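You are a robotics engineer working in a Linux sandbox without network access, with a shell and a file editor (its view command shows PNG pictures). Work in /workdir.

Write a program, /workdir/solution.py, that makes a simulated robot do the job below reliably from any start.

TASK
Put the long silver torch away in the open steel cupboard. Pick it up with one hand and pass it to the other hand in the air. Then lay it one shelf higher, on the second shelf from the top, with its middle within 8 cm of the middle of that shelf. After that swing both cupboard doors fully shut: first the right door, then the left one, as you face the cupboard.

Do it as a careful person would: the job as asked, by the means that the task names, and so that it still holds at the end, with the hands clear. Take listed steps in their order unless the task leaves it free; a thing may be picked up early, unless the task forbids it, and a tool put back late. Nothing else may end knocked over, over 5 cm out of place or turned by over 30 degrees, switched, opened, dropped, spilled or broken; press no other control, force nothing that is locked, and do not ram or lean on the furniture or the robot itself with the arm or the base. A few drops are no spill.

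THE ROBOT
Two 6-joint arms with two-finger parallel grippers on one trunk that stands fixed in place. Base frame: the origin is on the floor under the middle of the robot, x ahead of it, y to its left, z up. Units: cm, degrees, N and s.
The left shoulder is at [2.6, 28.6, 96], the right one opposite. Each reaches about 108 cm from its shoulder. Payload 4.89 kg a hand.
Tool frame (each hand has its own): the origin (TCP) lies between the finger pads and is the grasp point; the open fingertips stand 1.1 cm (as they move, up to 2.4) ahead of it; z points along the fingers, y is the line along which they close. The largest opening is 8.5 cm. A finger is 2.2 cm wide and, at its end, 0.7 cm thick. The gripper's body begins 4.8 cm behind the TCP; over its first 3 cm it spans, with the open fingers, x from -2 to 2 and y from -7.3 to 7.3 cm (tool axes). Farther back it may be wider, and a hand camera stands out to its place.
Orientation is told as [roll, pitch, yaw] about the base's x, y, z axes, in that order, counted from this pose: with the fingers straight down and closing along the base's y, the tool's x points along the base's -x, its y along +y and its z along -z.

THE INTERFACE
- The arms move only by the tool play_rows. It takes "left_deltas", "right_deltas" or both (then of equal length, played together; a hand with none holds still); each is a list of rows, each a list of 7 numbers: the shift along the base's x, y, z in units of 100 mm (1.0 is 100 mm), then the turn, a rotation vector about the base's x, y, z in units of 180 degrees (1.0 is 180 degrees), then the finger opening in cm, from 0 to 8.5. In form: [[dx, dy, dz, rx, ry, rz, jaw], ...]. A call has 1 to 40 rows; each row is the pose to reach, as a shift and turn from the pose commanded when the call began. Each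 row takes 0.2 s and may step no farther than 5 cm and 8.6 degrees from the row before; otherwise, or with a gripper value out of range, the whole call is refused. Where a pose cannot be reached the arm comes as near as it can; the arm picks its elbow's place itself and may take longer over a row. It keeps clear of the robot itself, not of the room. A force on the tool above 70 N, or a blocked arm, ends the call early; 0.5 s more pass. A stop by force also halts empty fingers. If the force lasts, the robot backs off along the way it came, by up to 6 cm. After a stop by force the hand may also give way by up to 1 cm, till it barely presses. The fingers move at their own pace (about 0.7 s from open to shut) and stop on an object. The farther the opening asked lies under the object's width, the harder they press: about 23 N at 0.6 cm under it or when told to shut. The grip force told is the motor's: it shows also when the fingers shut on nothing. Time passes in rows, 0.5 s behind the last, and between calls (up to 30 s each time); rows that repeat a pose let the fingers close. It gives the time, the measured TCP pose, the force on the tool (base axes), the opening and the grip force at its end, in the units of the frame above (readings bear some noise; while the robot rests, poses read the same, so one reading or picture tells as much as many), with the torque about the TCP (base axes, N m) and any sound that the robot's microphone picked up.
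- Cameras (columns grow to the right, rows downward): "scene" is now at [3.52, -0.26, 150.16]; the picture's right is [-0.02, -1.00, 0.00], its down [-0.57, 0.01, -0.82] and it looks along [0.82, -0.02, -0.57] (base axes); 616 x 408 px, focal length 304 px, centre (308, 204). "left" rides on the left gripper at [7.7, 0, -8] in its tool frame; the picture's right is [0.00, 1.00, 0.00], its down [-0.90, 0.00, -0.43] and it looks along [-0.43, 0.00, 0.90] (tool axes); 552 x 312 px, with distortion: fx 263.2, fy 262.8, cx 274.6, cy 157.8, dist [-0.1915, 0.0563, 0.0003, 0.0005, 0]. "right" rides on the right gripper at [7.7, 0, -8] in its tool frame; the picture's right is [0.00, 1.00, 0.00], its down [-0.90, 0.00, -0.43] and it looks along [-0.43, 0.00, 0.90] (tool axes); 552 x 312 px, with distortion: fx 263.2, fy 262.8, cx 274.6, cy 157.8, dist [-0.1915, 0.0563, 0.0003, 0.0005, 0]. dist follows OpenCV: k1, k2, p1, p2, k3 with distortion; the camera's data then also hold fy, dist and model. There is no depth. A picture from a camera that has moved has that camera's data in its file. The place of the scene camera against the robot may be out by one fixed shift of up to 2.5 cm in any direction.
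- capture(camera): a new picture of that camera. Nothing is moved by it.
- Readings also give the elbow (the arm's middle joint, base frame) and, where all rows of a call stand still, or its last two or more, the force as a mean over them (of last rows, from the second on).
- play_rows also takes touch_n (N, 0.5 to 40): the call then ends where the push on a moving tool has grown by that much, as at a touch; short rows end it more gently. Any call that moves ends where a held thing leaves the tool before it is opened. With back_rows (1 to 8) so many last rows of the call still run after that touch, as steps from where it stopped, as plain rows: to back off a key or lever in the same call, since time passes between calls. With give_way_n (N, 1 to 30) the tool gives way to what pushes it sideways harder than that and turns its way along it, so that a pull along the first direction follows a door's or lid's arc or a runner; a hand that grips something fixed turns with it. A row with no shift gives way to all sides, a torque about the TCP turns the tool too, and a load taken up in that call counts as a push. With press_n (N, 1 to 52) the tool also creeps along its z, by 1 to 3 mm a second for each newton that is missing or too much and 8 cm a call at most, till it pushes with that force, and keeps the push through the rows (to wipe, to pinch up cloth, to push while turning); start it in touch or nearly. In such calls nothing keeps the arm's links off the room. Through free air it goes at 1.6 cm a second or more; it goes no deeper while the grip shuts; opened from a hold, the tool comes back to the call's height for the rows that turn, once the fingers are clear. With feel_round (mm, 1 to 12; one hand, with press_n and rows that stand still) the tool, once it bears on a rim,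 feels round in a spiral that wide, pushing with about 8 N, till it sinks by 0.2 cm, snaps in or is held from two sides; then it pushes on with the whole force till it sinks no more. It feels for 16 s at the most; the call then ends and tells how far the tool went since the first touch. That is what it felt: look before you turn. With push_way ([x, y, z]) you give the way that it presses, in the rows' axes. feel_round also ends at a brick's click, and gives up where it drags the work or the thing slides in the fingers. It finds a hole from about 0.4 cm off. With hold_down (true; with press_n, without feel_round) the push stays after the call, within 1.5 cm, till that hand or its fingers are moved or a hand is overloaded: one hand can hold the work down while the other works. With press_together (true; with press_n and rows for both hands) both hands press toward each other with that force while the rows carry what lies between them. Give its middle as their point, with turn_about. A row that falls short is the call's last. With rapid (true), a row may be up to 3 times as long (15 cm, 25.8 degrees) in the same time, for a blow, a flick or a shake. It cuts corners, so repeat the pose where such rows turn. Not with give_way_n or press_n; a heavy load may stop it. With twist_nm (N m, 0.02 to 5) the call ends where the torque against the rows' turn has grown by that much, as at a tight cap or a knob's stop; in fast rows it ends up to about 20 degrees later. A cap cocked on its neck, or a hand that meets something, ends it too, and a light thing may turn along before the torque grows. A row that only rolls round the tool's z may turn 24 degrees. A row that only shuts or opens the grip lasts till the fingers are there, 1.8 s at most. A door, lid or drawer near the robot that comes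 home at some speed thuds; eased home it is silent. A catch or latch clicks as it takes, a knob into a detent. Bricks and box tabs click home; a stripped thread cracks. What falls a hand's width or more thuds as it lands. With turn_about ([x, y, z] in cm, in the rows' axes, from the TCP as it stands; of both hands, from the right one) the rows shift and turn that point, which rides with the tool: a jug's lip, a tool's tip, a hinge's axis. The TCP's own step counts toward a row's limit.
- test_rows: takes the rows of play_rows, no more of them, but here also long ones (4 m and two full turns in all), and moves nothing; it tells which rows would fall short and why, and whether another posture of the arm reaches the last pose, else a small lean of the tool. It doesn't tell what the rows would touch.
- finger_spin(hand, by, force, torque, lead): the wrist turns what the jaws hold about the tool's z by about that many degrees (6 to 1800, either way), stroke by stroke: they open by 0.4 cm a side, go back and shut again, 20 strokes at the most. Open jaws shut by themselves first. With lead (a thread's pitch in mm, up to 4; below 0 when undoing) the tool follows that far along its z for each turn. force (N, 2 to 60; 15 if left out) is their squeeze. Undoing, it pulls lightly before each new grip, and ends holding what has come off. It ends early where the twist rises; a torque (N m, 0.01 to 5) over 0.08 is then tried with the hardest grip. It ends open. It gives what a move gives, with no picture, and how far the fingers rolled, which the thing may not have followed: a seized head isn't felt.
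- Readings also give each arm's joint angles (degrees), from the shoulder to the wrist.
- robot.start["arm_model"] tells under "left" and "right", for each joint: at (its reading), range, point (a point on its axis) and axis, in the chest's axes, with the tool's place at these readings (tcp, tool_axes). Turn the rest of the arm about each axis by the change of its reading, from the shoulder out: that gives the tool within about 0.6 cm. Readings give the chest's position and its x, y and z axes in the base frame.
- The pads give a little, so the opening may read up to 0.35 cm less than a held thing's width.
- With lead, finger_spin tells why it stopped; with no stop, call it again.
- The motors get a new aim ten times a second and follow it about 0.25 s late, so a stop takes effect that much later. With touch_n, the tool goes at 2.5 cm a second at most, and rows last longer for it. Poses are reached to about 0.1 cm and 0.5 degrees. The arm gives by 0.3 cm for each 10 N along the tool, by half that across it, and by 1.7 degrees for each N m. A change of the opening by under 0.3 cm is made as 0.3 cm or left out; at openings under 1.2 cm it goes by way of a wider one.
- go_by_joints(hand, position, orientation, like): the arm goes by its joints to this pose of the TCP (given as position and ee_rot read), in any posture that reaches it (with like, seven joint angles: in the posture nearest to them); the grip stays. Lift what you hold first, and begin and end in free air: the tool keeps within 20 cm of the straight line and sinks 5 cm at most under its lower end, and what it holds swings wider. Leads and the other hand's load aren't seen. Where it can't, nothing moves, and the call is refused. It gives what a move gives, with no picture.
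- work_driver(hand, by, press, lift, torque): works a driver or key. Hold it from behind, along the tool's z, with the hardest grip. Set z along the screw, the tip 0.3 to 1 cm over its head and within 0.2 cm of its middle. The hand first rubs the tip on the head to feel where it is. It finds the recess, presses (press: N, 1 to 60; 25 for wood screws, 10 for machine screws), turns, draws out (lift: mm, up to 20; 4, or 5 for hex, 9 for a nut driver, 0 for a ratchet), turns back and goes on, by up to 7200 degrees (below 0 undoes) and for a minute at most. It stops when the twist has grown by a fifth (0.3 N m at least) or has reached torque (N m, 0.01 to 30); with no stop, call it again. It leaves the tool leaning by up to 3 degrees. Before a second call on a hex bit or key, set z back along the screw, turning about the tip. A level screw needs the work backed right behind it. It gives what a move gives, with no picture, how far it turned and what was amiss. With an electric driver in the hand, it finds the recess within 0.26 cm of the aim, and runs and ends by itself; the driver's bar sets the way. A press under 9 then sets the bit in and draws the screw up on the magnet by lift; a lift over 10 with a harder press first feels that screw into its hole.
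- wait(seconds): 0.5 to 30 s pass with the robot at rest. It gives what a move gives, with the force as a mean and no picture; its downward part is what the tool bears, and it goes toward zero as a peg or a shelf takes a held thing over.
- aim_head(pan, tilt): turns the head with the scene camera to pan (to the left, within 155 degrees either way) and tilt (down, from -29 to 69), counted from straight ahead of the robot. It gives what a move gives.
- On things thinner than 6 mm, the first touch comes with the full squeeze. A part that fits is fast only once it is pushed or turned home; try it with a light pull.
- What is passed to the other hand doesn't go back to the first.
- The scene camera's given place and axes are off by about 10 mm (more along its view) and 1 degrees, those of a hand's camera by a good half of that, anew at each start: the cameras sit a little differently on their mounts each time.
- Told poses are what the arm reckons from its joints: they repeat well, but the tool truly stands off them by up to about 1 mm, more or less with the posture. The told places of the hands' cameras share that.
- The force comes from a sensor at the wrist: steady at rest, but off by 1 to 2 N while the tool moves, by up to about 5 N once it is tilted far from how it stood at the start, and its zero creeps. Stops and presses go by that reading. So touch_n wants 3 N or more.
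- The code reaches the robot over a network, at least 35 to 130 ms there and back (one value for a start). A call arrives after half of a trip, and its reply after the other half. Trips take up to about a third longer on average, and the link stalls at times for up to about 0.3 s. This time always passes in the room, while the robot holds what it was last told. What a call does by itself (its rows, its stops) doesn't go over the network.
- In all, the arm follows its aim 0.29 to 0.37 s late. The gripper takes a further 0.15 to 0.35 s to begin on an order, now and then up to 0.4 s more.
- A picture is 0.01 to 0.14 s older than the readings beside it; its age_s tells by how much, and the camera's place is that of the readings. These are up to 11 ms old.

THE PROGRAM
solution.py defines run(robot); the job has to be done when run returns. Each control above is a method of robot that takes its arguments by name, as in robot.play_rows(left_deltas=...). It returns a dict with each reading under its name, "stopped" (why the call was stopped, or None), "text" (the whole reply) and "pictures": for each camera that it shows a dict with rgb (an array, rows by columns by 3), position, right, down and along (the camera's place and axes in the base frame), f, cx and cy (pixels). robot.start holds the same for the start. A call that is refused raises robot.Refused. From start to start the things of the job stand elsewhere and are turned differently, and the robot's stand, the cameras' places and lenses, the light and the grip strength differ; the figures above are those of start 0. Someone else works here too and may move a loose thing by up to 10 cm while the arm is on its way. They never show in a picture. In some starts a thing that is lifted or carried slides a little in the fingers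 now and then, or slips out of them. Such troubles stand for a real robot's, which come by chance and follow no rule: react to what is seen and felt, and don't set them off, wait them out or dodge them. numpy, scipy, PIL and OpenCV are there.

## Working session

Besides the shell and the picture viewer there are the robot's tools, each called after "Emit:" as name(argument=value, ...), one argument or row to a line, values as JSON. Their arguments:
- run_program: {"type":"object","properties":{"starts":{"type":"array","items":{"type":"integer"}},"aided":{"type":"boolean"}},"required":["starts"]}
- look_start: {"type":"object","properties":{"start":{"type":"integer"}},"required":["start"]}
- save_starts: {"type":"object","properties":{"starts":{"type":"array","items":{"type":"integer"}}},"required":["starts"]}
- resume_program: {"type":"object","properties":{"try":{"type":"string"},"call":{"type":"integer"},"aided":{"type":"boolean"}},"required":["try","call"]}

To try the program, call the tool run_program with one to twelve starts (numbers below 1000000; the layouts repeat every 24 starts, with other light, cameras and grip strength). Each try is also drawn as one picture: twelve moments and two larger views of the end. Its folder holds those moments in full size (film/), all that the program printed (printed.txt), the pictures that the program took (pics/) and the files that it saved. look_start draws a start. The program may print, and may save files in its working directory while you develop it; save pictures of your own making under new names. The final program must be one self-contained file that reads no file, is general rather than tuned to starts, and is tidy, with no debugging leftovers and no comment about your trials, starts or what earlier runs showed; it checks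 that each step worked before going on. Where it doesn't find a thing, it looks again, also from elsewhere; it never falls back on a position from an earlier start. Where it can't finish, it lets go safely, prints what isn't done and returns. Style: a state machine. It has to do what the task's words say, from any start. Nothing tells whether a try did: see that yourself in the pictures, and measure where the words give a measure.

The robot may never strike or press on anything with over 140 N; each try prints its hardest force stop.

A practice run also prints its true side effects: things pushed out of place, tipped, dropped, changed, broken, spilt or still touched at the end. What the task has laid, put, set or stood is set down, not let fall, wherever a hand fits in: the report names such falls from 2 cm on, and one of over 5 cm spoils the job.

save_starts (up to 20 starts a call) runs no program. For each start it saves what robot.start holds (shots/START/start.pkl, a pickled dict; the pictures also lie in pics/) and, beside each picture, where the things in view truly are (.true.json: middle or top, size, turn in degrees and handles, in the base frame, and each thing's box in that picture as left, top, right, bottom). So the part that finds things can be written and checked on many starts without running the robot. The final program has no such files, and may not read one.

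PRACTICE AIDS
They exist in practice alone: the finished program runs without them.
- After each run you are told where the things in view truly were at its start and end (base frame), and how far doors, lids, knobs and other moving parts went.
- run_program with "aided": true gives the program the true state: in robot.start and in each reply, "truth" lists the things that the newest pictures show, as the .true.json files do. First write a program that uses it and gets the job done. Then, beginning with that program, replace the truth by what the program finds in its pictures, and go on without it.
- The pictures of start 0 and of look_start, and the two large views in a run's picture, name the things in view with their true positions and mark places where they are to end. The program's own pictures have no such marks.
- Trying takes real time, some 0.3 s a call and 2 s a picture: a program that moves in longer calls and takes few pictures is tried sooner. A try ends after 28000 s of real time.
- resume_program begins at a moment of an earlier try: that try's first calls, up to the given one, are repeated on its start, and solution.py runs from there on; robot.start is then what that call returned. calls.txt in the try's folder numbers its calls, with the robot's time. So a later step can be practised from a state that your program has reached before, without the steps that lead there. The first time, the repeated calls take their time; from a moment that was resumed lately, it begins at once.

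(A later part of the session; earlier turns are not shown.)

```bash
cd /workdir && sed -n 900,1380p solution.py
```

```text
                    (limit < 1) * np.clip(1.5 * off / far, ring, 1))
    for disc, size in ((TAIL_RIM, BODY_RADIUS), (4.0, HEAD_RADIUS), (LENS_RIM, HEAD_RADIUS)):
        share = (disc - place) / (along - place + 1e-6)
        crossing = np.hypot(radius * cos * (1 - share) + off * share, radius * sin * (1 - share))
        seen = seen * ~((share > 0) & (share < 1) & (crossing < size - 0.1))
    pixels = view.project(points)
    return pixels, unit(view.project(points + 0.05 * ways) - pixels + 1e-9), seen


class Sight:
    """The edges of a view, where a torch could show in it at about this distance."""

    def __init__(self, view, usable, far):
        self.view, self.scale, self._edges = view, view.focal[0] / far, {}
        self.usable = cv2.erode(usable.astype(np.float32), np.ones((3, 3)), borderValue=0)
        light = view.calm_light()
        self.light = cv2.GaussianBlur(light, (0, 0), 0.15 * self.scale)
        slope = edge_slopes(light, 1.0)
        size = np.linalg.norm(slope, axis=-1) + 1e-9
        way = slope / size[..., None]
        grid = np.dstack(np.meshgrid(*map(np.arange, view.size))).astype(np.float32)
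        crest = size >= np.maximum(*(cv2.remap(size, grid + s * way, None, cv2.INTER_LINEAR) for s in (-1, 1)))
        dim = np.exp(-cv2.GaussianBlur(light, (0, 0), 2.0))
        grain = 2.5 * np.median(size / dim) * dim + 0.01
        faint = grain + 0.15 * cv2.dilate(size, np.ones((7, 7)))
        strength = self.usable * crest * size ** 3 / (size ** 3 + faint ** 3)
        bold = self.usable * size ** 3 / (size ** 3 + (1.5 * grain + 0.03) ** 3)
        self.contrast = np.tanh(5.0 * cv2.GaussianBlur(bold, (0, 0), 0.6 * self.scale))
        doubled = np.dstack([way[..., 1] ** 2 - way[..., 0] ** 2, -2 * way.prod(-1), np.ones_like(size)])
        self.crests = strength[..., None] * doubled

    def edges(self, blur):
        """For each pixel: cosine and sine of the doubled angle of the edges near it, their amount, its usability."""
        if blur not in self._edges:
            size = np.hypot(blur * self.scale, 0.8)
            spread = cv2.GaussianBlur(self.crests, (0, 0), size) * np.float32([2.5 * size, 2.5 * size, 5.0])
            self._edges[blur] = np.dstack([spread, self.usable])
        return self._edges[blur]

    def cues(self, middle, axis, blur):
        """What the picture has at each mark, and how much darker than its surroundings it is at the switch."""
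        pixels, ways, seen = torch_marks(self.view, middle, axis)
        cos2, sin2, busy, usable = np.moveaxis(self.view.sample(self.edges(blur), pixels), -1, 0)
        aligned = np.tanh(cos2 * (ways[..., 0] ** 2 - ways[..., 1] ** 2) + sin2 * 2 * ways.prod(-1))
        last, shape = -len(MARK_GROUPS[-1]), pixels.shape[:-2] + (4, -1)
        light = self.view.sample(self.light, pixels[..., last:, :]).reshape(shape)
        dark = np.clip((light[..., ::3, :].min(-2) - light[..., 1:3, :].max(-2)) / 0.3, 0, 1)
        switch = (dark * (seen * usable)[..., last:].reshape(shape).min(-2)).max(-1)
        contrast = usable * self.view.sample(self.contrast, pixels)
        return seen[..., None] * np.stack([aligned, np.minimum(busy, 1), contrast, usable], -1), switch

    def score(self, middle, axis, blur=FINE):
        """How much the view speaks for a torch in each of these poses."""
        cues, switch = self.cues(middle, axis, blur)
        return (cues * MARKS[:, 6:]).sum((-1, -2)) + SWITCH_WEIGHT * switch


def peaks(score, trials, apart, count):
    """The best few of many trials at the coarse scale, no two of them alike."""
    scores = np.concatenate([score(part, COARSE) for part in np.array_split(trials, len(trials) // 1500 + 1)])
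    out = []
    for _ in range(count):
        out.append(trials[scores.argmax()])
        off = trials - out[-1]
        scores[np.all(np.abs(np.column_stack([off[:, :2], wrap(off[:, 2])])) < apart, axis=1)] = -np.inf
    return out


def settle(score, starts, spread, rng):
    """The best fit near any of the starts, and its score."""
    spread = np.asarray(spread)
    starts = starts + [climb(lambda trials: score(trials, COARSE), start, spread, rng, 3, 60)[0] for start in starts]
    found = sorted((climb(score, start, 0.4 * spread, rng, 3, 60) for start in starts), key=lambda f: -f[1])
    return max((climb(score, start, 0.25 * spread, rng, 5, 100) for start, _ in found[:3]), key=lambda f: f[1])


# ---------------------------------------------------------------- finding the things on the shelves

BIN_HALF, BIN_HEIGHT = np.array([11.75, 7.5]), 12.5
ROUND_THINGS = {TORCH_SHELF: (2.9, 3.5, 7.8), GOAL_SHELF: (5.6, 5.6, 7.5)}  # coloured radius, radius, height


def shelf_grid(cupboard, level, step, front=0.0):
    """Evenly spaced points over a shelf."""
    xs, ys = np.arange(SHELF_FRONT + front, SHELF_BACK - 1, step), np.arange(1 - SHELF_HALF, SHELF_HALF - 1, step)
    return cupboard.to_base(np.stack(np.meshgrid(xs, ys, [level]), -1).reshape(-1, 3))


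def shelf_sight(view, cupboard, level, things):
    """The view's edges on and around a shelf, without those of the shelf itself, the robot and the things."""
    rays = cv2.resize(view.rays(), tuple(map(int, view.size)))
    reach = max(view.eye[2] - level, 0.0) / np.maximum(-rays[..., 2], 1e-3)
    x, y, _ = np.moveaxis(cupboard.from_base(view.eye + reach[..., None] * rays), -1, 0)
    on = ((x > SHELF_FRONT) & (x < SHELF_BACK) & (np.abs(y) < SHELF_HALF)).astype(np.float32)
    around = (x > SHELF_FRONT - 12.0) & (x < SHELF_BACK + 6.0) & (np.abs(y) < SHELF_HALF + 3.0)
    border = cv2.morphologyEx(on, cv2.MORPH_GRADIENT, np.ones((7, 7)))
    free = (view.depths(cupboard.prisms(spare=0.0), []) > reach - 6.0) & (view.depths([]) > reach)
    for thing in things:
        if thing.low == level:
            free &= thing_pixels(view, thing) == 0
    free = cv2.erode(free.astype(np.uint8), np.ones((5, 5)))
    coloured = cv2.dilate(np.maximum(*view.tints()), np.ones((5, 5)))
    usable = (0.4 + 0.6 * on) * around * free * (1 - border) * (1 - coloured)
    return Sight(view, usable, max(1.3 * (view.eye[2] - level), 15.0))


def thing_pixels(view, thing):
    """A mask of the pixels that a thing covers."""
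    x, y, half_x, half_y, low, high, yaw, radius = thing
    angles = np.radians(np.arange(5.0, 360.0, 20.0))
    ring = np.column_stack([np.cos(angles), np.sin(angles)])
    rim = (np.sign(ring) * [half_x, half_y] + (radius + 0.2) * ring) @ turn(2, yaw)[:2, :2].T + [x, y]
    pixels = view.project(np.array([(*spot, z) for spot in rim for z in np.linspace(low, high, 4)]))
    pixels = pixels[pixels[:, 0] > -999].round().astype(np.int32)
    mask = np.zeros(view.size[::-1], np.uint8)
    return cv2.fillConvexPoly(mask, cv2.convexHull(pixels), 1) if len(pixels) else mask


def alike(poses, pose):
    """From 0 to 1: how well poses of a lying torch agree with this one."""
    off = poses - pose
    return np.exp(-0.5 * ((off[..., :2] ** 2).sum(-1) / 1.2 ** 2 + (wrap(off[..., 2]) / 0.12) ** 2))


def find_torch(sights, cupboard, level, rng, expected=None):
    """The likeliest x, y and yaw of the torch on a shelf, and its score; in doubt, near the expected ones."""
    def score(poses, blur=FINE):
        trust = 0.0 if expected is None else TORCH_SEEN * alike(poses, expected)
        return trust + sum(sight.score(*lying(poses, level), blur) for sight in sights)

    grid = shelf_grid(cupboard, level + TORCH_REST, 0.9, -1.0)
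    contrast = sum(sight.view.sample(sight.contrast * sight.usable, sight.view.project(grid)) for sight in sights)
    spots, yaws = grid[np.argsort(-contrast)[:600]], np.radians(np.arange(0, 360, 9))
    poses = np.array([(x, y, yaw) for x, y, _ in spots for yaw in yaws])
    starts = peaks(score, poses, [2.0, 2.0, 0.4], 8)
    starts += [starts[0] + [0.0, 0.0, np.pi]] + ([] if expected is None else [expected])
    return settle(score, starts, [0.7, 0.7, 0.08], rng)


def find_bin(views, depths, blues, cupboard, rng):
    """The blue bin on the torch's shelf as a block, or None."""
    half = BIN_HALF - 0.5
    rim = [(x, s * half[1], 0.4) for x in np.linspace(-half[0], half[0], 7) for s in (-1, 1)]
    rim += [(s * half[0], y, 0.4) for y in np.linspace(-half[1], half[1], 5) for s in (-1, 1)]
    rim += [(x, s * half[1], BIN_HEIGHT - 0.6) for x in np.linspace(-4.0, half[0], 5) for s in (-1, 1)]
    rim += [(-half[0], s * half[1], z) for z in (2.5, 5.0) for s in (-1, 1)]
    around = [(-half[0] - 1.6, y, 0.0) for y in np.linspace(-half[1], half[1], 8)]
    around += [(x, s * (half[1] + 1.6), 0.0) for x in np.linspace(-half[0], -4.0, 4) for s in (-1, 1)]
    signs = np.repeat([1.0, -1.0], [len(rim), len(around)])
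    filled = [ndimage.binary_fill_holes(blue > 0.5).astype(np.float32) for blue in blues]

    def score(poses):
        points = np.array(rim + around) @ np.swapaxes(turn(2, poses[:, 2]), 1, 2)
        points = points + np.column_stack([poses[:, :2], np.full(len(poses), TORCH_SHELF)])[:, None]
        return sum((view.shows(points, depth) * signs * (2 * view.sample(mask, view.project(points)) - 1)).mean(1)
                   for view, depth, mask in zip(views, depths, filled))

    spots = shelf_grid(cupboard, TORCH_SHELF, 1.5, 4.0)
    poses = np.array([(x, y, cupboard.yaw + yaw) for x, y, _ in spots for yaw in (-0.3, 0.0, 0.3)])
    pose, top = climb(score, poses[score(poses).argmax()], [1.0, 1.0, 0.1], rng)
    return Prism(*pose[:2], *BIN_HALF, TORCH_SHELF, TORCH_SHELF + BIN_HEIGHT, pose[2]) if top > 0.45 else None


def round_match(view, depth, tint, spots, level):
    """How well a coloured upright cylinder shows at each spot, and how much of it could be seen."""
    radius, outer, height = ROUND_THINGS[level]
    toward = unit((view.eye - spots) * [1, 1, 0])[:, None]
    beside = np.cross(UP, toward)
    angles, highs = (a.reshape(-1, 1) for a in np.meshgrid(np.radians([-60, -30, 0, 30, 60]), [1.0, 2.5, 4.0, 5.2]))
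    inner = spots[:, None] + radius * (np.cos(angles) * toward + np.sin(angles) * beside) + highs * UP
    around = np.array([(0, 1, 2), (0, -1, 2), (0, 1, 4), (0, -1, 4),
                       (1, 0, 0), (0.8, 0.6, 0), (0.8, -0.6, 0), (0, 0, height)])
    rest = spots[:, None] + (outer + 0.3) * (around[:, :1] * toward + around[:, 1:2] * beside) + around[:, 2:] * UP
    seen = view.shows(inner, depth, 1.0)
    spill = (view.shows(rest, depth, 1.0) * view.sample(tint, view.project(rest))).mean(1)
    return (seen * (1.5 * view.sample(tint, view.project(inner)) - 0.5)).mean(1) - 0.7 * spill, seen.mean(1)


def find_things(views, cupboard, known, rng):
    """The bin, the spools and the tape as blocks; known ones stay where the views cannot tell."""
    depths = [view.depths(cupboard.prisms(spare=0.0)) for view in views]
    tints = [view.tints() for view in views]
    old_bin = [thing for thing in known if not thing.rounding]
    new_bin = find_bin(views, depths, [blue for blue, _ in tints], cupboard, rng)
    things = [new_bin] if new_bin else old_bin
    depths = [np.minimum(depth, view.depths(things, [])) for view, depth in zip(views, depths)]
    blanks = [(view.depths(things, []) > 900).astype(np.float32) for view in views]
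    for level, (_, radius, height) in ROUND_THINGS.items():
        grid = shelf_grid(cupboard, level, 0.6, 1.0)
        for colour in (0, 1):
            def score(spots):
                return sum(round_match(view, depth, tint[colour] * blank, spots, level)[0]
                           for view, depth, tint, blank in zip(views, depths, tints, blanks))

            scores = score(grid)
            while scores.max() > 0.5:
                x, y, _ = grid[scores.argmax()]
                things.append(Prism(x, y, 0.0, 0.0, level, level + height, rounding=radius))
                scores[np.hypot(grid[:, 0] - x, grid[:, 1] - y) < 2 * radius] = -9.0
    for thing in known:
        found_again = any(np.hypot(new.x - thing.x, new.y - thing.y) < thing.rounding
                          for new in things if new.rounding and new.low == thing.low)
        if thing.rounding and not found_again:
            spot = np.array([[thing.x, thing.y, thing.low]])
            looks = [round_match(view, depth, np.maximum(*tint), spot, thing.low)
                     for view, depth, tint in zip(views, depths, tints)]
            if not any(seen[0] > 0.7 and match[0] < -0.2 for match, seen in looks):
                things.append(thing)
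    return things


# ---------------------------------------------------------------- holds on the torch
# A hold is the place along the torch that is nearest to the TCP, the offset of its axis from the TCP,
# and its angle from the tool's x toward the tool's z.


def held(hold, tcp, rot):
    """Middle and axis of the torch in a hand."""
    place, offset, angle = np.moveaxis(np.asarray(hold, float), -1, 0)[..., None]
    axis = np.cos(angle) * rot[..., 0] + np.sin(angle) * rot[..., 2]
    normal = np.cos(angle) * rot[..., 2] - np.sin(angle) * rot[..., 0]
    return tcp + offset * normal - place * axis, axis


def hold_pose(hold, middle, axis, side):
    """The tool's pose for a hold, with the hand on this side of the torch."""
    place, offset, angle = np.moveaxis(np.asarray(hold, float), -1, 0)[..., None]
    normal = -unit(side - (side * axis).sum(-1, keepdims=True) * axis) * np.sign(np.cos(angle))
    x, z = np.cos(angle) * axis - np.sin(angle) * normal, np.sin(angle) * axis + np.cos(angle) * normal
    return middle + place * axis - offset * normal, np.stack([x, np.cross(z, x), z], -1)


def from_above(axis, roll):
    """The side of a lying torch that is rolled so far from straight above."""
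    return np.cos(roll)[..., None] * UP + np.sin(roll)[..., None] * np.cross(axis, UP)


def torch_gaps(balls, middle, axis):
    """Gap of each ball to the torch."""
    offsets = balls[:, :3] - middle[..., None, :]
    along = (offsets * axis[..., None, :]).sum(-1)
    out = np.sqrt(np.maximum((offsets ** 2).sum(-1) - along ** 2, 0)) - torch_radius(along)
    over = np.abs(along) - TORCH_HALF
    return np.hypot(np.maximum(out, 0), np.maximum(over, 0)) + np.minimum(np.maximum(out, over), 0) - balls[:, 3]


def lowest(tcp, rot, jaw):
    """Height of the hand's lowest point."""
    balls = hand_balls(jaw)
    return tcp[..., 2] + (rot[..., 2, :] @ balls[:, :3].T - balls[:, 3]).min(-1)


def pad_touch(holds, width):
    """How far the pads reach past the torch's axis, and the places where their line of touch begins and ends."""
    place, offset, angle = np.moveaxis(np.asarray(holds, float), -1, 0)
    cos, sin, tip = np.cos(angle) + 1e-9, np.sin(angle) + 1e-9, fingertip_reach(width)
    sides = np.sort([(x + offset * sin) / cos for x in (-PAD_HALF, PAD_HALF)], axis=0)
    ends = np.sort([(z - offset * cos) / sin for z in (tip - PAD_LENGTH, tip)], axis=0)
    bite = tip * np.abs(cos) + PAD_HALF * np.abs(sin) - offset * np.sign(cos)
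    return bite, place + np.maximum(sides[0], ends[0]), place + np.minimum(sides[1], ends[1])


def hand_sight(view, tcp):
    """The view's edges but for those of the robot's parts in front of a held torch."""
    far = np.linalg.norm(tcp - view.eye)
    return Sight(view, view.depths([]) > far + 1.5, far)


def find_hold(views, tcp, rot, expected, rng):
    """The hold that the views show, and its score; the farther from the expected one, the clearer it has to be."""
    sights = [hand_sight(view, tcp) for view in views]

    def score(holds, blur=FINE):
        doubt = 2.5 * np.log1p((((holds - expected) / [0.6, 0.4, 0.06]) ** 2).sum(-1))
        return sum(sight.score(*held(holds, tcp, rot), blur) for sight in sights) - doubt

    holds = np.stack(np.meshgrid(np.arange(-9.0, 9.1, 0.8), np.arange(-2.4, 2.5, 0.6),
                                 expected[2] + np.radians(np.arange(-100.0, 101.0, 5.0))), -1).reshape(-1, 3)
    starts = peaks(score, holds[pad_touch(holds, 4.0)[0] > 0.0], [1.7, 1.3, 0.2], 4)
    return settle(score, starts + [expected], [0.6, 0.4, 0.06], rng)


# ---------------------------------------------------------------- planning
# Each planner tries many poses at random and keeps those with the most to spare.

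Reach = namedtuple("Reach", "worth hold jaw pose at away")
Passing = namedtuple("Passing", "giver_joints hold side")
GRIP_ZONES = {2 * BODY_RADIUS: (-TORCH_HALF, 2.2), 2 * HEAD_RADIUS: (3.9, TORCH_HALF)}
BALANCE_PLACE = 1.0
END_ON = np.arctan2(LENS_PLACE[2], LENS_PLACE[0])  # held at this angle, the torch points at the hand's camera
SHELF_OPENING, AIR_OPENING, STAND_OFF, DOOR_STAND_OFF = 2.0, 3.2, 10.0, 5.0


def hold_width(hold):
    """The torch's width where the pads touch it."""
    return 2 * (HEAD_RADIUS if pad_touch(hold, 4.0)[2] > 3.3 else BODY_RADIUS)


def slack(q):
    """From 0 to 1: how far the joints are from their limits."""
    return np.nan_to_num(np.clip(np.minimum(q - JOINT_LOW, JOINT_HIGH - q).min(-1) / 0.15, 0, 1))


def judge_holds(holds, width):
    """What each hold on the part of the torch with this width is worth."""
    bite, first, last = pad_touch(holds, width)
    margin = np.minimum(first - GRIP_ZONES[width][0], GRIP_ZONES[width][1] - last)
    gaps = torch_gaps(hand_balls(width), *held(holds + [0.6, 0.0, 0.0], np.zeros(3), np.eye(3)))
    room = gaps[:, PAD_BALLS:].min(1)
    by_switch = (last > SWITCH_PLACE - 1.3) & (first < SWITCH_PLACE + 1.3)
    lever = np.abs((first + last) / 2 - BALANCE_PLACE)
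    shown = np.minimum(np.abs(np.sin(holds[:, 2] - END_ON)), 0.85)
    worth = (4.0 * np.minimum(bite, 2.0) + np.minimum(margin, 1.5) + np.minimum(room, 1.2) + 3.0 * shown
             - 0.6 * np.abs(np.sin(holds[:, 2])) - 0.7 * by_switch - 0.3 * lever)
    return np.where((bite > 1.0) & (margin > 0.2) & (room > 0.3) & (gaps.min(1) > -0.1), worth, -np.inf)


def in_sight(middle, axis, tcp, rot):
    """From 0 to 1: how much of the torch lies in the field of the hand's camera."""
    points = (middle - tcp)[:, None] + np.linspace(-TORCH_HALF, TORCH_HALF, 7)[:, None] * axis[:, None]
    local = (points @ rot - LENS_PLACE) @ LENS_AXES.T
    return np.all(np.abs(local[..., :2]) < [1.0, 0.58] * local[..., 2:], -1).mean(1)


def hand_room(jaw, tcp, rot, middle, axis):
    """The smallest gap between the hand and the torch."""
    back = np.swapaxes(rot, -1, -2)
    return torch_gaps(hand_balls(jaw), apply(back, middle - tcp), apply(back, axis)).min(-1)


def gripped(trials, level):
    """Middle and axis of the torch once the fingers have turned it into line with them."""
    middle, axis = lying(trials[..., :3], level)
    turned = apply(turn(2, trials[..., 10]), axis)
    return middle + (trials[..., 4] + trials[..., 11])[..., None] * (axis - turned), turned


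def judge_reaches(space, level, width, trials, cost, hold, clearance):
    """Holds, tool poses at the torch and away from it, worth and room for each trial.

    A trial is the torch's pose; the way round of the hand, its place on the torch, its tilt and its roll; the rise,
    retreat and twist that take it away; and its skew to the torch, with the pivot of that from its place.
    """
    flip, place, tilt, roll, rise, back, twist, skew, _ = trials[:, 3:].T
    middle, axis = gripped(trials, level)
    side = from_above(axis, roll)
    holds = np.column_stack([place, np.zeros(len(place)), np.where(flip, np.pi - tilt, tilt)])
    if hold is not None:
        holds[:] = hold
    tcp, rot = hold_pose(holds, middle, axis, side)
    sunk = level - np.minimum(lowest(tcp, rot, width), lowest(tcp, rot, space.jaw))
    if hold is None:
        raised = np.maximum((sunk + clearance) / side[:, 2], -0.5)
        holds[:, 1] = np.where(flip, -raised, raised)
        tcp, worth = tcp + raised[:, None] * side, judge_holds(holds, width)
    else:
        raised = np.maximum(sunk + 0.1, 0)
        tcp, worth = tcp + raised[:, None] * UP, np.where(raised < 1.6, -6.0 * raised, -np.inf)
    off = rise[:, None] * side - back[:, None] * rot[..., 2]
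    away = tcp + off, hold_pose(holds, middle, axis, from_above(axis, roll + twist))[1]
    q, q_away = inverse(space.hand, tcp, rot), inverse(space.hand, *away)
    worth += 1.5 * np.minimum(slack(q), slack(q_away)) + 2.0 * in_sight(middle, axis, *away)
    worth += 0.3 * np.minimum(off[:, 2], 7.0) + 0.1 * np.minimum(-(off * rot[..., 2]).sum(1), 9.0)
    worth -= np.abs(roll) + np.abs(twist) + 4.0 * np.abs(skew) + (cost(trials[:, :3]) if cost else 0.0)
    usable = np.flatnonzero(np.isfinite(worth + q[:, 0] + q_away[:, 0]) & (off[:, 2] > 4.0))
    room = np.full(len(trials), -np.inf)
    for part in np.array_split(usable[np.argsort(-worth[usable])], len(usable) // 800 + 1)[:5]:
        if (room > 2.2).sum() < 60:
            room[part] = np.minimum(np.minimum(space.gap(q[part]), space.gap(q_away[part])), 2.5)
            if skew.any():
                past = hand_room(space.jaw, tcp[part], rot[part], *lying(trials[part, :3], level))
                points = middle[part, None] + TORCH_PROFILE[:, :1] * axis[part, None]
                swept = prism_gaps(points, HEAD_RADIUS, space.prisms).min(1)
                room[part] = np.minimum.reduce([room[part], 3.0 * past, 1.5 + swept])
    return holds, (tcp, rot), away, worth, room


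def shelf_reaches(space, level, poses, rng, cost=None, hold=None, clearance=0.25, skew=0.0):
    """Ways for a hand to be at a lying torch, in any hold or the given one; the best first.

    With a function that tells their cost, poses near those given are tried too.
    With a skew, the hand may stand turned to the torch's body by up to that angle; the fingers then turn it into line.
    """
    found = []
    for width in [2 * BODY_RADIUS] if skew else GRIP_ZONES if hold is None else [hold_width(hold)]:
        opened = space._replace(jaw=min(width + SHELF_OPENING + 4.0 * skew, JAW_OPEN))
        first, last = GRIP_ZONES[width]
        high = np.array([last, 1.15, 0.55 + 0.4 * skew, 6.0, 9.0, 0.6, skew, 2.5 * skew])
        low = np.r_[first, -high[1:3], 0.0, 2.0, -high[5:]]
        spread = np.r_[np.array([8.0, 16.0, 1.5]) * bool(cost), 0.0, high - low]
        flips = rng.integers(2, size=len(poses))
        trials = np.column_stack([poses, flips, rng.uniform(low, high, (len(poses), len(low)))])
        for scatter in (0.12, 0.08, 0.05, 0.03, None):
            holds, at, away, worth, room = judge_reaches(opened, level, width, trials, cost, hold, clearance)
            order = np.argsort(-worth - (6.0 if skew else 3.0) * room)[:min(np.isfinite(room).sum(), 100)]
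            if scatter is None or not len(order) or (len(trials) == len(poses) and (room > 2.2).sum() >= 60):
                break
            trials = np.tile(trials[order], (30, 1))
            trials[len(order):] += scatter * spread * rng.normal(size=trials[len(order):].shape)
            trials[:, 4:] = np.clip(trials[:, 4:], low, high)
        for i in order[:50]:
            tcps, rots = straight(at[0][i], at[1][i], away[0][i], away[1][i], np.linspace(0, 1, 7))
            spare = opened.gap(inverse(space.hand, tcps, rots)).min()
            middle, axis = lying(trials[i, :3], level)
            past = hand_room(opened.jaw, tcps, rots, middle, axis).min()
            before, after = torch_balls(middle, axis), torch_balls(*gripped(trials[i], level))
            swept = prism_gaps(after[:, :3] + (tcps - tcps[0])[:, None], after[:, 3], space.prisms).min()
            need = min(prism_gaps(before[:, :3], before[:, 3], space.prisms).min(), 0.5) - 0.2 if hold is None else 1.0
            if spare > 0.8 and past > 0.3 and swept > need:
                found.append(Reach(worth[i] + 2.0 * min(spare, 2.5) + min(past, 0.9) + min(swept, 2.0), holds[i],
                                   opened.jaw, trials[i, :3], (tcps[0], rots[0]), (tcps[-1], rots[-1])))
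    return sorted(found, key=lambda reach: -reach.worth)


def hand_cover(jaw, tcp, rot):
    """Centres and radii of the balls that cover a hand in these poses."""
    balls = hand_balls(jaw)
    return tcp[..., None, :] + balls[:, :3] @ np.swapaxes(rot, -1, -2), balls[:, 3]


def plan_passing(giver, taker, hold, lays, joints, region, rng):
    """Where the giver offers the torch and how the taker grips it, so that it can lay it down; None if nowhere."""
    count = 60000
    rot = Rotation.random(count, rng).as_matrix()
    tcp = rng.uniform(*region, (count, 3))
    tcp[:count // 10], rot[:count // 10] = forward(giver.hand, joints[giver.hand])
    choice, side = rng.integers(len(lays), size=count), rng.normal(size=(count, 3))
    holds = np.array([lay.hold for lay in lays])[choice]
    tcp2, rot2 = hold_pose(holds, *held(hold, tcp, rot), side)
    q, q2 = inverse(giver.hand, tcp, rot), inverse(taker.hand, tcp2, rot2)
    back = inverse(giver.hand, tcp - STAND_OFF * rot[..., 2], rot)
    back2 = inverse(taker.hand, tcp2 - STAND_OFF * rot2[..., 2], rot2)
    ends = np.array([inverse(taker.hand, *lay.away) for lay in lays])[choice]
    ease = np.minimum.reduce([slack(posture) for posture in (q, q2, back, back2)])
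    ways = span(q, joints[giver.hand]) + span(q2, ends) + 0.5 * span(back2, joints[taker.hand])
    worth = np.array([lay.worth for lay in lays])[choice] + 2.0 * ease - 0.02 * ways
    usable = np.flatnonzero(np.isfinite(worth + back[:, 0]) & (np.abs(holds[:, 0] - hold[0]) > 3.0))
    usable = usable[np.argsort(-worth[usable])[:2500]]
    room = np.minimum(np.minimum(giver.gap(q[usable]), taker.gap(q2[usable])), 5.0)
    usable, room = usable[room > 2.0], room[room > 2.0]
    apart = ball_gap(*hand_cover(giver.jaw, tcp[usable], rot[usable]),
                     *hand_cover(taker.jaw, tcp2[usable], rot2[usable]))
    best = (-np.inf, None)
    for i in usable[np.argsort(-worth[usable] - 0.6 * room - 1.5 * np.minimum(apart, 3.0))[:40]]:
        steps = np.linspace(0.0, STAND_OFF, 6)[:, None]
        leaving = inverse(giver.hand, tcp[i] - steps * rot[i, :, 2], rot[i])
        coming = inverse(taker.hand, tcp2[i] - steps * rot2[i, :, 2], rot2[i])
        room = min(giver.gap(leaving).min(), taker.gap(coming).min())
        if room > 2.0:
            mine, radii = body_balls(giver.hand, leaving, giver.jaw)
            theirs, other_radii = body_balls(taker.hand, coming, taker.jaw)
            apart = min(ball_gap(mine[0], radii, theirs, other_radii).min(),
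                        ball_gap(mine, radii, theirs[0], other_radii).min())
            total = worth[i] + 0.6 * min(room, 5.0) + 1.5 * min(apart, 3.0)
            if apart > 1.0 and total > best[0]:
                best = (total, Passing(q[i], holds[i], side[i]))
    return best[1]


def push_poses(cupboard, side, face, style, angles):
    """Tool poses with the shut fingertips on a door's front (face 1) or back (-1), at these angles of the door.

    A style is the distance from the hinge, the height, the tool's slant to the open and to the shut door, its pitch
    and its roll. Also gives the way out of that face, and how far the rest of the hand stays behind the fingertips.
    """
    radius, height, open_slant, shut_slant, pitch, roll = style
    hinge, along, out = (np.array(part) for part in zip(*(cupboard.door_axes(side, angle) for angle in angles)))
    spot, out = hinge + radius * along + (DOOR_FRONT if face > 0 else DOOR_BACK) * out + height * UP, face * out
    slant = (shut_slant + (open_slant - shut_slant) * np.asarray(angles) / np.radians(100.0))[:, None]
    behind = np.cos(slant) * out + np.sin(slant) * along
    rot = tool_frame(-np.cos(pitch) * behind - np.sin(pitch) * UP, np.cross(UP, behind)) @ turn(2, roll)
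    centres, radii = hand_cover(0.0, np.zeros(3), rot)
    ahead = radii - (centres * out[:, None]).sum(-1)
    tips = ahead[:, :PAD_BALLS].max(1)
    return spot + tips[:, None] * out, rot, out, (tips - ahead[:, PAD_BALLS:].max(1)).min()


def plan_push(space, cupboard, side, face, target, joints, rng):
    """Styles for pushing a door to the target angle, the best first."""
    start = cupboard.doors[side]
    angles = np.r_[start, start + (target - start) * np.linspace(0.0, 1.0, 14) ** 1.4, target]
```

```bash
cd /workdir && sed -n 1380,1923p solution.py
```

```text
    angles = np.r_[start, start + (target - start) * np.linspace(0.0, 1.0, 14) ** 1.4, target]
    stand_off = DOOR_STAND_OFF * np.r_[1.0, np.zeros(len(angles) - 2), 1.0][:, None]
    doors = [cupboard.door_prisms(side, angle) for angle in angles]
    low, high = np.array([[24.0, 84.0, -0.3, -0.8, -0.3, -np.pi], [35.0, 140.0, 0.8, 0.7, 0.8, np.pi]])
    found = []
    for trial in range(1600):
        style = rng.uniform(low, high)
        if trial > 900 and found:
            style = np.clip(max(found, key=lambda f: f[0])[1] + 0.08 * (high - low) * rng.normal(size=6), low, high)
        tcps, rots, outs, spare = push_poses(cupboard, side, face, style, angles)
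        q = inverse(space.hand, tcps + stand_off * outs, rots)
        if spare > 1.0 and np.isfinite(q).all() and np.abs(np.diff(q, axis=0)).max() < 0.6:
            centres, radii = body_balls(space.hand, q, 0.0)
            to_door = np.min([prism_gaps(balls, radii, door) for balls, door in zip(centres, doors)], axis=0)
            palm_room = to_door[len(ARM_BALLS) + PAD_BALLS:].min()
            room = min(space.gap(q).min(), to_door[:len(ARM_BALLS)].min())
            if palm_room > 1.0 and room > 1.5:
                found.append((2.0 * min(palm_room, 3.0) + 1.5 * min(room, 4.5) + 2.0 * slack(q).min() + 0.1 * style[0]
                              - 2.0 * np.hypot(style[3], style[4]) - 0.01 * span(q[0], joints), style))
    return [style for _, style in sorted(found, key=lambda f: -f[0])]


def plan_watching(space, eye, target, joints, rng):
    """Joint angles that put the hand camera near this place, looking at the target; the best first."""
    count = 3000
    eyes = eye + rng.normal(size=(count, 3)) * rng.uniform(0.0, 9.0, (count, 1)) * [1.0, 1.0, 0.4]
    roll = rng.normal(0.0, 0.3, count) + np.pi * rng.integers(2, size=count)
    lens = tool_frame(target - eyes, -UP) @ turn(2, roll)
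    rot = lens @ Rotation.from_matrix(LENS_AXES).as_matrix()
    q = inverse(space.hand, eyes - apply(rot, LENS_PLACE), rot)
    room = space.gap(q)
    worth = (np.minimum(room, 5.0) + slack(q) - 0.25 * np.linalg.norm(eyes - eye, axis=1) - 3.0 * np.abs(np.sin(roll))
             - 2.0 * (np.cos(roll) < 0) - 0.005 * span(q, joints))
    return [q[i] for i in np.argsort(-np.where(room > 2.5, worth, -np.inf))[:min(5, (room > 2.5).sum())]]


def plan_resting(space, cupboard, joints, rng):
    """Joint angles out of the way of the doors, the other arm and the head's view; the best first."""
    m = SIDE[space.hand]
    kept_free = [cupboard.block(HINGE_X - DOOR_WIDTH, 0, -200, 200, 0, 300), Prism(50, -36 * m, 50, 50, 0, 300),
                 Prism(-70, 0, 50, 200, 0, 300), Prism(0, 0, 200, 200, 190, 300), Prism(0, 0, 200, 200, 0, 85)]
    q = rng.uniform(JOINT_LOW, JOINT_HIGH, (4000, 6))
    q[:, :2] = rng.uniform([-0.4, -0.7], [0.6, 0.0], (len(q), 2))
    q[:, 5] = joints[5]
    q[0] = joints
    spare = prism_gaps(*body_balls(space.hand, q, space.jaw), kept_free).min(1)
    usable = np.argsort(-spare)[:600]
    room = space.gap(q[usable])
    worth = np.minimum(spare[usable], 3.0) + np.minimum(room, 4.0) + slack(q[usable]) - 0.02 * span(q[usable], joints)
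    return [q[usable[i]] for i in np.argsort(-worth)[:5] if room[i] > 1.0]


# ---------------------------------------------------------------- the job

GOAL_AIM, GOAL_TOLERANCE = 5.5, 7.0  # cm from the shelf's middle: as planned, and as measured afterwards
WIDEST_DOOR, SHUT_DOOR = np.radians(105.0), np.radians(1.5)
PICK_SKEW = 0.8  # so far may a hand stand turned to a torch that it cannot reach squarely
MOST_VISITS = 12
Find = namedtuple("Find", "score pose level sights")


class Halt(Exception):
    """The job cannot go on."""


class Blocked(Exception):
    """A step did not go through and may be tried again."""


class Slipped(Exception):
    """The torch has left the fingers."""


class Job:
    """The state machine: each state does one step, checks it and gives the next state."""

    def __init__(self, robot):
        self.arms = Arms(robot)
        self.eyes = Eyes(self.arms)
        self.rng = np.random.default_rng(0)
        self.cupboard, self.things, self.surveys = None, [], []
        self.level, self.pose, self.sights = TORCH_SHELF, None, []  # where the torch lies, and what shows it
        self.holder, self.hold = None, None  # or which hand has it, and how
        self.hand, self.reach, self.errand = None, None, None  # the working hand, its way to the shelf, its task
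        self.passing, self.relay_poses = None, None
        self.taker, self.laid, self.stowed, self.open_doors = None, False, False, ["right", "left"]
        self.resting, self.halted = set(), None

    def undone(self):
        """The steps that have not been done."""
        steps = [(self.taker, "passing the torch to the other hand"),
                 (self.stowed, "laying it in the middle of the second shelf from the top")]
        steps += [(side not in self.open_doors, f"shutting the {side} door") for side in ("right", "left")]
        steps += [(len(self.resting) == len(HANDS), "taking the hands clear")]
        return [step for done, step in steps if not done]

    # ------------------------------------------------------------ moving

    def load(self, hand):
        """Balls that cover what a hand holds, in its tool's axes."""
        return torch_balls(*held(self.hold, np.zeros(3), np.eye(3))) if hand == self.holder else None

    def bare_space(self, hand, jaw=JAW_OPEN, **options):
        """The room for an arm if the other one is out of the way."""
        return Space(hand, self.cupboard.prisms(**options) + self.things, jaw, self.arms.shunned[hand])

    def space(self, hand, **options):
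        """The room for an arm as everything stands now."""
        other = OTHER[hand]
        balls = np.column_stack(body_balls(other, self.arms.joints(other), self.arms.width(other), self.load(other)))
        if self.pose is not None:
            balls = np.vstack([balls, torch_balls(*lying(self.pose, self.level))])
        jaw = min(self.arms.width(hand), JAW_OPEN)
        return self.bare_space(hand, jaw, **options)._replace(load=self.load(hand), balls=balls)

    def check(self, stopped=None):
        """Makes sure that a move went through and that the torch is still held."""
        if stopped:
            self.arms.wait(1.0)
        if self.holder and not 2 * BODY_RADIUS - 0.7 < self.arms.width(self.holder) < 2 * HEAD_RADIUS + 0.5:
            raise Slipped
        if stopped:
            raise Blocked(stopped)

    def travel(self, hand, goals, jaw=None):
        """Goes through free air to the first of the goals that can be reached; gives its index."""
        self.resting.discard(hand)
        if jaw is not None and jaw < self.arms.jaw[hand]:
            self.arms.grip(hand, jaw)
        space = self.space(hand)
        for room, index in product((3.0, 2.0, 1.3), range(len(goals))):
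            path = find_path(space, self.arms.joints(hand), goals[index], self.rng, room)
            if path:
                self.check(self.arms.follow(hand, path))
                if jaw is not None and jaw > self.arms.jaw[hand]:
                    self.arms.grip(hand, jaw)
                return index
        raise Blocked(f"no way for the {hand} arm")

    def rest(self, hand):
        """Takes an arm out of the way."""
        if hand not in self.resting:
            self.travel(hand, plan_resting(self.space(hand), self.cupboard, self.arms.joints(hand), self.rng))
            self.resting.add(hand)

    def on_reach(self, share):
        """The tool's pose on the way from the lying torch (0) to the pose away from it (1)."""
        tcps, rots = straight(*self.reach.at, *self.reach.away, np.array([share]))
        return tcps[0], rots[0]

    def set_down(self, reaches, level):
        """Lowers the torch until the shelf bears it and lets go; False if it had first shifted in the fingers."""
        hand, reaches = self.holder, reaches[:32:8]
        self.level = level
        self.reach = reaches[self.travel(hand, [inverse(hand, *reach.away) for reach in reaches])]
        if self.see_hold([hand]):
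            return False
        tcp, rot = self.reach.at
        self.check(self.arms.line(hand, *self.on_reach(2.5 / (self.reach.away[0] - tcp)[2])))
        touch = (self.arms.line(hand, tcp, rot, 0.3, touch_n=6.0)
                 or self.arms.line(hand, tcp - 2.5 * UP, rot, 0.2, touch_n=6.0))
        self.check()
        if not touch or self.arms.pose(hand)[0][2] > tcp[2] + 1.8:
            self.check(self.arms.line(hand, *self.reach.away))
            return False
        self.arms.grip(hand, self.reach.jaw)
        self.holder, self.pose, self.sights = None, self.reach.pose, []
        self.check(self.arms.line(hand, *self.reach.away))
        return True

    def swing(self, hand, side, target):
        """Pushes a door until it meets its stop; tells whether that was felt."""
        start = self.cupboard.doors[side]
        face = 1.0 if target < start else -1.0
        space = self.space(hand, without=side)._replace(jaw=0.0)
        styles = plan_push(space, self.cupboard, side, face, target, self.arms.joints(hand), self.rng)[:48:12]
        firsts = [push_poses(self.cupboard, side, face, style, [start]) for style in styles]
        goals = [inverse(hand, tcps[0] + DOOR_STAND_OFF * outs[0], rots[0]) for tcps, rots, outs, _ in firsts]
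        style = styles[self.travel(hand, goals, 0.0)]

        def poses(angles):
            return push_poses(self.cupboard, side, face, style, angles)[:3]

        tcps, rots, outs = poses([start])
        self.check(self.arms.line(hand, tcps[0] + 1.5 * outs[0], rots[0], 1.5))
        first = start + face * 1.5 / style[0]
        near, beyond = target + face * np.radians(4.0), target - face * np.radians(3.0)
        stopped, felt = None, None
        if face * (first - near) > 0:
            shares = np.linspace(0.0, 1.0, int(abs(near - first) / np.radians(1.6)) + 8)[1:]
            eased = 0.3 * shares + 0.35 - 0.35 * np.cos(np.pi * shares)
            stopped, first = self.arms.play(hand, *poses(first + (near - first) * eased)[:2]), near
        if not stopped:
            felt = self.arms.play(hand, *poses(np.linspace(first, beyond, 20)[1:])[:2], touch_n=20.0)
        angles = np.linspace(start, beyond, 400)
        tcps, _, outs = poses(angles)
        tcp, rot = self.arms.pose(hand)
        nearest = np.linalg.norm(tcps - tcp, axis=1).argmin()
        self.cupboard.doors[side] = np.clip(angles[nearest], 1e-3, WIDEST_DOOR - 1e-3)
        self.check(self.arms.line(hand, tcp + DOOR_STAND_OFF * outs[nearest], rot, 0.8))
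        return bool(felt)

    # ------------------------------------------------------------ looking

    def watch(self, hand, level, across):
        """Takes a view of a shelf with a hand camera and brings the things up to date; None if it cannot get there."""
        eye = self.cupboard.to_base([SHELF_FRONT - 14.0, across, level + 28.0])
        target = self.cupboard.to_base([-6.0, across / 2, level])
        goals = plan_watching(self.space(hand)._replace(jaw=JAW_OPEN), eye, target, self.arms.joints(hand), self.rng)
        if not goals:
            return None
        self.travel(hand, goals, JAW_OPEN)
        view = self.eyes.take(hand)
        if sum(old.name == hand for old in self.surveys) < 2:
            self.surveys.append(view)
            find_fingers([old for old in self.surveys if old.name == hand], self.rng)
            fit_cupboard(self.cupboard, self.surveys, self.eyes.mounts, (5, 4, 3, 3, 2.5, 2.5))
        self.things = find_things([view], self.cupboard, self.things, self.rng)
        return view

    def finds(self):
        """The likeliest torch after each look: from in front of its shelf, from other places, on the other shelf."""
        levels = sorted((TORCH_SHELF, GOAL_SHELF), key=lambda level: level != self.level)
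        for hand, level in product((self.hand, OTHER[self.hand]), levels):
            self.rest(OTHER[hand])
            sights = []
            for across in (0.0, 18.0 * SIDE[hand], -18.0 * SIDE[hand]):
                view = self.watch(hand, level, across)
                if view:
                    sights = sights + [shelf_sight(view, self.cupboard, level, self.things)]
                    pose, score = find_torch(sights, self.cupboard, level, self.rng)
                    yield Find(score / np.sqrt(len(sights)), pose, level, sights)

    def see_torch(self):
        """Looks at the lying torch with the working hand; gives its score, or None if it is not where it was."""
        sight = shelf_sight(self.eyes.take(self.hand), self.cupboard, self.level, self.things)
        pose, score = find_torch([sight], self.cupboard, self.level, self.rng, self.pose)
        if alike(pose, self.pose) > 0.3 and score > 0:
            self.sights.append(sight)
            return score - TORCH_SEEN * alike(pose, self.pose)
        if score > TORCH_SEEN:
            self.pose = pose
        return None

    def see_hold(self, cameras):
        """Measures how the torch sits in the fingers; tells whether it has shifted by much."""
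        tcp, rot = self.arms.pose(self.holder)
        views = [self.eyes.take(name) for name in cameras] + [self.eyes.glance(tcp)]
        self.check()
        old, (self.hold, _) = self.hold, find_hold(views, tcp, rot, self.hold, self.rng)
        return np.any(np.abs(self.hold - old) > [0.8, 0.8, 0.1])

    # ------------------------------------------------------------ planning

    def off_goal(self, poses):
        """How far a lying torch is from the middle of the shelves."""
        return np.hypot(poses[..., 0] - self.cupboard.x, poses[..., 1] - self.cupboard.y)

    def pick_reaches(self, hand, skew):
        """Ways for a hand to be at the torch where it lies."""
        space = self.bare_space(hand, worked=self.level)
        return shelf_reaches(space, self.level, np.tile(self.pose, (60000 if skew else 20000, 1)), self.rng, skew=skew)

    def goal_reaches(self, hand, hold=None):
        """Ways for a hand to be at a torch that lies where it belongs."""
        def cost(poses):
            return np.where(self.off_goal(poses) < GOAL_AIM, 0.12 * self.off_goal(poses) ** 2, np.inf)

        spots = self.rng.normal([self.cupboard.x, self.cupboard.y], 2.5, (30000, 2))
        poses = np.column_stack([spots, self.rng.uniform(-np.pi, np.pi, len(spots))])
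        return shelf_reaches(self.bare_space(hand, worked=GOAL_SHELF), GOAL_SHELF, poses, self.rng, cost, hold, -0.3)

    def front_reaches(self, hand, level, hold=None):
        """Ways for a hand to be at a torch that lies on any free place at the front of a shelf."""
        def cost(poses):
            middle, axis = lying(poses, level)
            feet = np.stack([middle - TORCH_HALF * axis, middle + 3.9 * axis])
            inside = self.cupboard.from_base(feet)[..., 0].min(0) - SHELF_FRONT
            points = middle[:, None] + np.linspace(-7.0, 7.0, 8)[:, None] * axis[:, None]
            free = prism_gaps(points, HEAD_RADIUS, self.things + TRUNK[:1]).min(1)
            return np.where((inside > 1.0) & (free > 0.8), 2.0 - np.minimum(free, 2.0), np.inf)

        strip = [SHELF_FRONT + 2, -35, 0], [SHELF_FRONT + 14, 35, 0]
        spots = self.cupboard.to_base(self.rng.uniform(*strip, (150000, 3)))
        poses = np.column_stack([spots[:, :2], self.rng.uniform(-np.pi, np.pi, len(spots))])
        poses = poses[np.isfinite(cost(poses))]
        return shelf_reaches(self.bare_space(hand, worked=level), level, poses, self.rng, cost, hold)

    def find_passing(self, giver, taker):
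        """A way to pass the torch on between the robot and the cupboard, or None."""
        sides = sorted([0.0, self.cupboard.y])
        region = [35.0, sides[0] - 20.0, 88.0], [self.cupboard.x + HINGE_X, sides[1] + 20.0, 130.0]
        giving = self.bare_space(giver, hold_width(self.hold) + AIR_OPENING)._replace(load=self.load(giver))
        taking = self.bare_space(taker, 2 * HEAD_RADIUS + AIR_OPENING)
        joints = {hand: self.arms.joints(hand) for hand in HANDS}
        for _ in range(4):
            lays = self.goal_reaches(taker)
            passing = lays and plan_passing(giving, taking, self.hold, lays, joints, region, self.rng)
            if passing:
                return passing
        return None

    def taking_pose(self, back=0.0):
        """The other hand's pose at the held torch, or so far back from it."""
        tcp, rot = hold_pose(self.passing.hold, *held(self.hold, *self.arms.pose(self.holder)), self.passing.side)
        return tcp - back * rot[:, 2], rot

    # ------------------------------------------------------------ the states

    def survey(self):
        """Finds the cupboard and what stands in it."""
        if self.surveys:
            self.surveys.append(self.eyes.glance(np.array([100.0, self.rng.uniform(-40.0, 40.0), 80.0])))
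        else:
            pictures = self.arms.robot.start["pictures"]
            self.surveys = [self.eyes.view(name, pictures[name]) for name in ("scene",) + HANDS]
            for view in self.surveys[1:]:
                find_fingers([view], self.rng)
        self.cupboard = locate_cupboard(self.surveys, self.eyes.mounts)
        if self.cupboard is None:
            return self.survey
        self.things = find_things(self.surveys, self.cupboard, [], self.rng)
        self.hand = "left" if self.cupboard.y > 0 else "right"
        for hand in HANDS:
            self.rest(hand)
        self.surveys.append(self.eyes.glance(self.cupboard.to_base([SHELF_FRONT, 0.0, 95.0])))
        self.things = find_things(self.surveys[-1:], self.cupboard, self.things, self.rng)
        return self.search

    def search(self):
        """Looks for the torch; if no look shows it clearly, goes on with the likeliest place, for a closer look."""
        best = None
        for find in self.finds():
            best = find if best is None or find.score > best.score else best
            if best.score > TORCH_SEEN:
                break
        if best is None or best.score < TORCH_GLIMPSED:
            raise Halt("the torch is on neither shelf")
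        _, self.pose, self.level, self.sights = best
        return self.measure

    def measure(self):
        """Tells whether the torch has been laid where it belongs."""
        self.stowed = self.laid and self.level == GOAL_SHELF and self.off_goal(self.pose) < GOAL_TOLERANCE
        return self.shut_door if self.stowed else self.choose

    def choose(self):
        """Decides which hand picks the torch up, and what for."""
        for hands, skew in product([(self.taker,), HANDS] if self.taker else [HANDS], (0.0, PICK_SKEW)):
            picks = {hand: self.pick_reaches(hand, skew) for hand in hands}
            movers = [hand for hand in hands if picks[hand]]
            if movers:
                break
        else:
            raise Blocked("neither hand can reach the torch")
        lays = {hand: self.goal_reaches(hand) for hand in HANDS}
        pairs = [(picks[hand][0].worth + lays[OTHER[hand]][0].worth, hand) for hand in movers if lays[OTHER[hand]]]
        if self.taker in movers:
            self.hand, self.errand = self.taker, self.lay
        elif pairs:
            self.hand, self.errand = max(pairs)[1], self.offer
        else:
            self.hand, self.errand = movers[0], self.relay
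            if self.cupboard.doors[OTHER[self.hand]] < WIDEST_DOOR - np.radians(2.0):
                return self.widen
            self.relay_poses = [reach.pose for reach in self.front_reaches(OTHER[self.hand], TORCH_SHELF)]
            if not self.relay_poses:
                raise Blocked(f"the {OTHER[self.hand]} hand cannot reach the shelf")
        self.reach = picks[self.hand][0]
        return self.approach

    def widen(self):
        """Opens the door that is in the other arm's way as far as it goes."""
        self.rest(OTHER[self.hand])
        self.swing(self.hand, OTHER[self.hand], WIDEST_DOOR)
        return self.choose

    def approach(self):
        """Goes over the torch, sees whether it still lies as it did, and aims anew."""
        hand, old = self.hand, self.pose
        self.rest(OTHER[hand])
        self.travel(hand, [inverse(hand, *self.reach.away)], self.reach.jaw)
        if self.see_torch() is None:
            return self.search
        self.pose, _ = find_torch(self.sights, self.cupboard, self.level, self.rng, old)
        spin = turn(2, self.pose[2] - old[2])
        at, away = ((np.r_[self.pose[:2], 0] + spin @ (tcp - np.r_[old[:2], 0]), spin @ rot)
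                    for tcp, rot in (self.reach.at, self.reach.away))
        self.reach = self.reach._replace(pose=self.pose, at=at, away=away)
        space = self.bare_space(hand, self.arms.jaw[hand], worked=self.level)
        room = space.gap(inverse(hand, *straight(*at, *away, np.linspace(0, 1, 7)))).min()
        return self.pick if room > 0.5 and alike(self.pose, old) > 0.3 else self.choose

    def pick(self):
        """Goes down with an eye on the torch, grips it, lifts it and sees how it sits in the fingers."""
        hand, reach, width = self.hand, self.reach, hold_width(self.reach.hold)
        self.check(self.arms.line(hand, *reach.away))
        for share in (0.55, 0.0):
            tcp, rot = self.on_reach(share)
            self.arms.line(hand, tcp, rot, 0.5, touch_n=8.0)
            if np.linalg.norm(self.arms.pose(hand)[0] - tcp) > 0.6 or self.see_torch() is None:
                break
        else:
            self.arms.grip(hand, 0.0)
            if abs(self.arms.width(hand) - width) < 0.5:
                self.holder, self.hold, self.pose, self.laid = hand, reach.hold, None, False
                self.check(self.arms.line(hand, *reach.away))
                self.see_hold([hand])
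                return self.errand
            self.arms.grip(hand, reach.jaw)
        self.check(self.arms.line(hand, *reach.away))
        return self.search

    def relay(self):
        """Sets the torch down at the front of its shelf, where the other hand can reach it."""
        space, poses = self.bare_space(self.holder, worked=TORCH_SHELF), np.tile(self.relay_poses, (100, 1))
        reaches = shelf_reaches(space, TORCH_SHELF, poses, self.rng, hold=self.hold)
        if not reaches:
            return self.park
        return self.review if self.set_down(reaches, TORCH_SHELF) else self.relay

    def offer(self):
        """Holds the torch out and brings the other hand before it."""
        giver, taker = self.holder, OTHER[self.holder]
        self.passing = self.find_passing(giver, taker)
        if not self.passing:
            return self.park
        if span(self.passing.giver_joints, self.arms.joints(giver)) > 1.0:
            self.rest(taker)
            self.travel(giver, [self.passing.giver_joints])
        self.travel(taker, [inverse(taker, *self.taking_pose(STAND_OFF))], hold_width(self.passing.hold) + AIR_OPENING)
        return self.offer if self.see_hold(HANDS) else self.take_over

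    def take_over(self):
        """Grips the torch with the other hand; only then does the first let go."""
        giver, taker, hold = self.holder, OTHER[self.holder], self.passing.hold
        self.check(self.arms.line(taker, *self.taking_pose(STAND_OFF)))
        stopped = self.arms.line(taker, *self.taking_pose(), 0.5, touch_n=8.0)
        if not stopped:
            self.arms.grip(taker, 0.0)
        if stopped or abs(self.arms.width(taker) - hold_width(hold)) > 0.5:
            self.arms.grip(taker, hold_width(hold) + AIR_OPENING)
            self.check(self.arms.line(taker, *self.taking_pose(STAND_OFF)))
            self.see_hold(HANDS)
            return self.offer
        self.arms.grip(giver, hold_width(self.hold) + AIR_OPENING)
        self.holder, self.hold, self.hand, self.taker, self.errand = taker, hold, taker, taker, self.lay
        tcp, rot = self.arms.pose(giver)
        self.check(self.arms.line(giver, tcp - STAND_OFF * rot[:, 2], rot))
        self.see_hold(HANDS)
        return self.lay

    def lay(self):
        """Lays the torch in the middle of the second shelf from the top."""
        self.rest(OTHER[self.holder])
        reaches = self.goal_reaches(self.holder, self.hold) or self.goal_reaches(self.holder, self.hold)
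        if not reaches:
            return self.park
        self.laid = self.set_down(reaches, GOAL_SHELF)
        return self.review if self.laid else self.lay

    def park(self):
        """Sets the torch down wherever there is room, so that it can be gripped anew."""
        self.rest(OTHER[self.holder])
        for level in (GOAL_SHELF, TORCH_SHELF) if self.taker else (TORCH_SHELF,):
            reaches = self.front_reaches(self.holder, level, self.hold)
            if reaches:
                return self.review if self.set_down(reaches, level) else self.errand
        raise Blocked("no place to set the torch down")

    def review(self):
        """Looks at the torch that has just been set down."""
        score = self.see_torch()
        if score is None or score < TORCH_SEEN:
            return self.search
        self.pose, _ = find_torch(self.sights, self.cupboard, self.level, self.rng, self.pose)
        return self.measure

    def shut_door(self):
        """Pushes the next door shut with the hand on its side, until its stop is felt."""
        side = self.open_doors[0]
        self.rest(OTHER[side])
        if self.swing(side, side, 0.0) and self.cupboard.doors[side] < SHUT_DOOR:
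            self.open_doors.pop(0)
        return self.resume

    def withdraw(self):
        """Takes the hands clear."""
        for hand in HANDS:
            self.rest(hand)

    def recover(self):
        """Takes the empty hand off the torch that it has lost."""
        hand, self.holder = self.holder, None
        tcp, rot = self.arms.pose(hand)
        middle, axis = held(self.hold, tcp, rot)
        self.level = GOAL_SHELF if middle[2] > GOAL_SHELF else TORCH_SHELF
        self.pose = np.array([*middle[:2], np.arctan2(axis[1], axis[0])])
        if min(np.linalg.norm(self.on_reach(share)[0] - tcp) for share in np.linspace(0, 1, 9)) < 2.0:
            self.check(self.arms.line(hand, *self.reach.away))
        return self.resume

    def resume(self):
        """Goes on from how things stand."""
        if self.halted:
            return self.give_up
        if self.holder:
            return self.errand
        if self.stowed:
            return self.shut_door if self.open_doors else self.withdraw
        return self.search if self.cupboard else self.survey

    def give_up(self):
        """Sets down what is held, and takes the hands clear."""
        if self.holder:
            self.park()
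            return self.give_up
        return self.withdraw if self.cupboard else None

    def drive(self, state):
        """Runs states until there is no next one; gives why it halted, or None."""
        visits, trouble = Counter(), "it leads nowhere"
        while state:
            visits[state.__name__] += 1
            if visits[state.__name__] > MOST_VISITS:
                return f"the step '{state.__name__}' keeps coming back: {trouble}"
            try:
                state = state()
            except Slipped:
                state, trouble = self.recover, "the torch slipped"
            except (Blocked, self.arms.robot.Refused) as why:
                state, trouble = self.resume, why
            except Halt as why:
                return str(why)
        return None


def run(robot):
    """Does the job, or stops safely and prints what is not done."""
    job = Job(robot)
    job.halted = job.drive(job.survey)
    if job.halted:
        job.drive(job.give_up)
        print(f"Stopped, as {job.halted}. Not done: {'; '.join(job.undone())}.")
```

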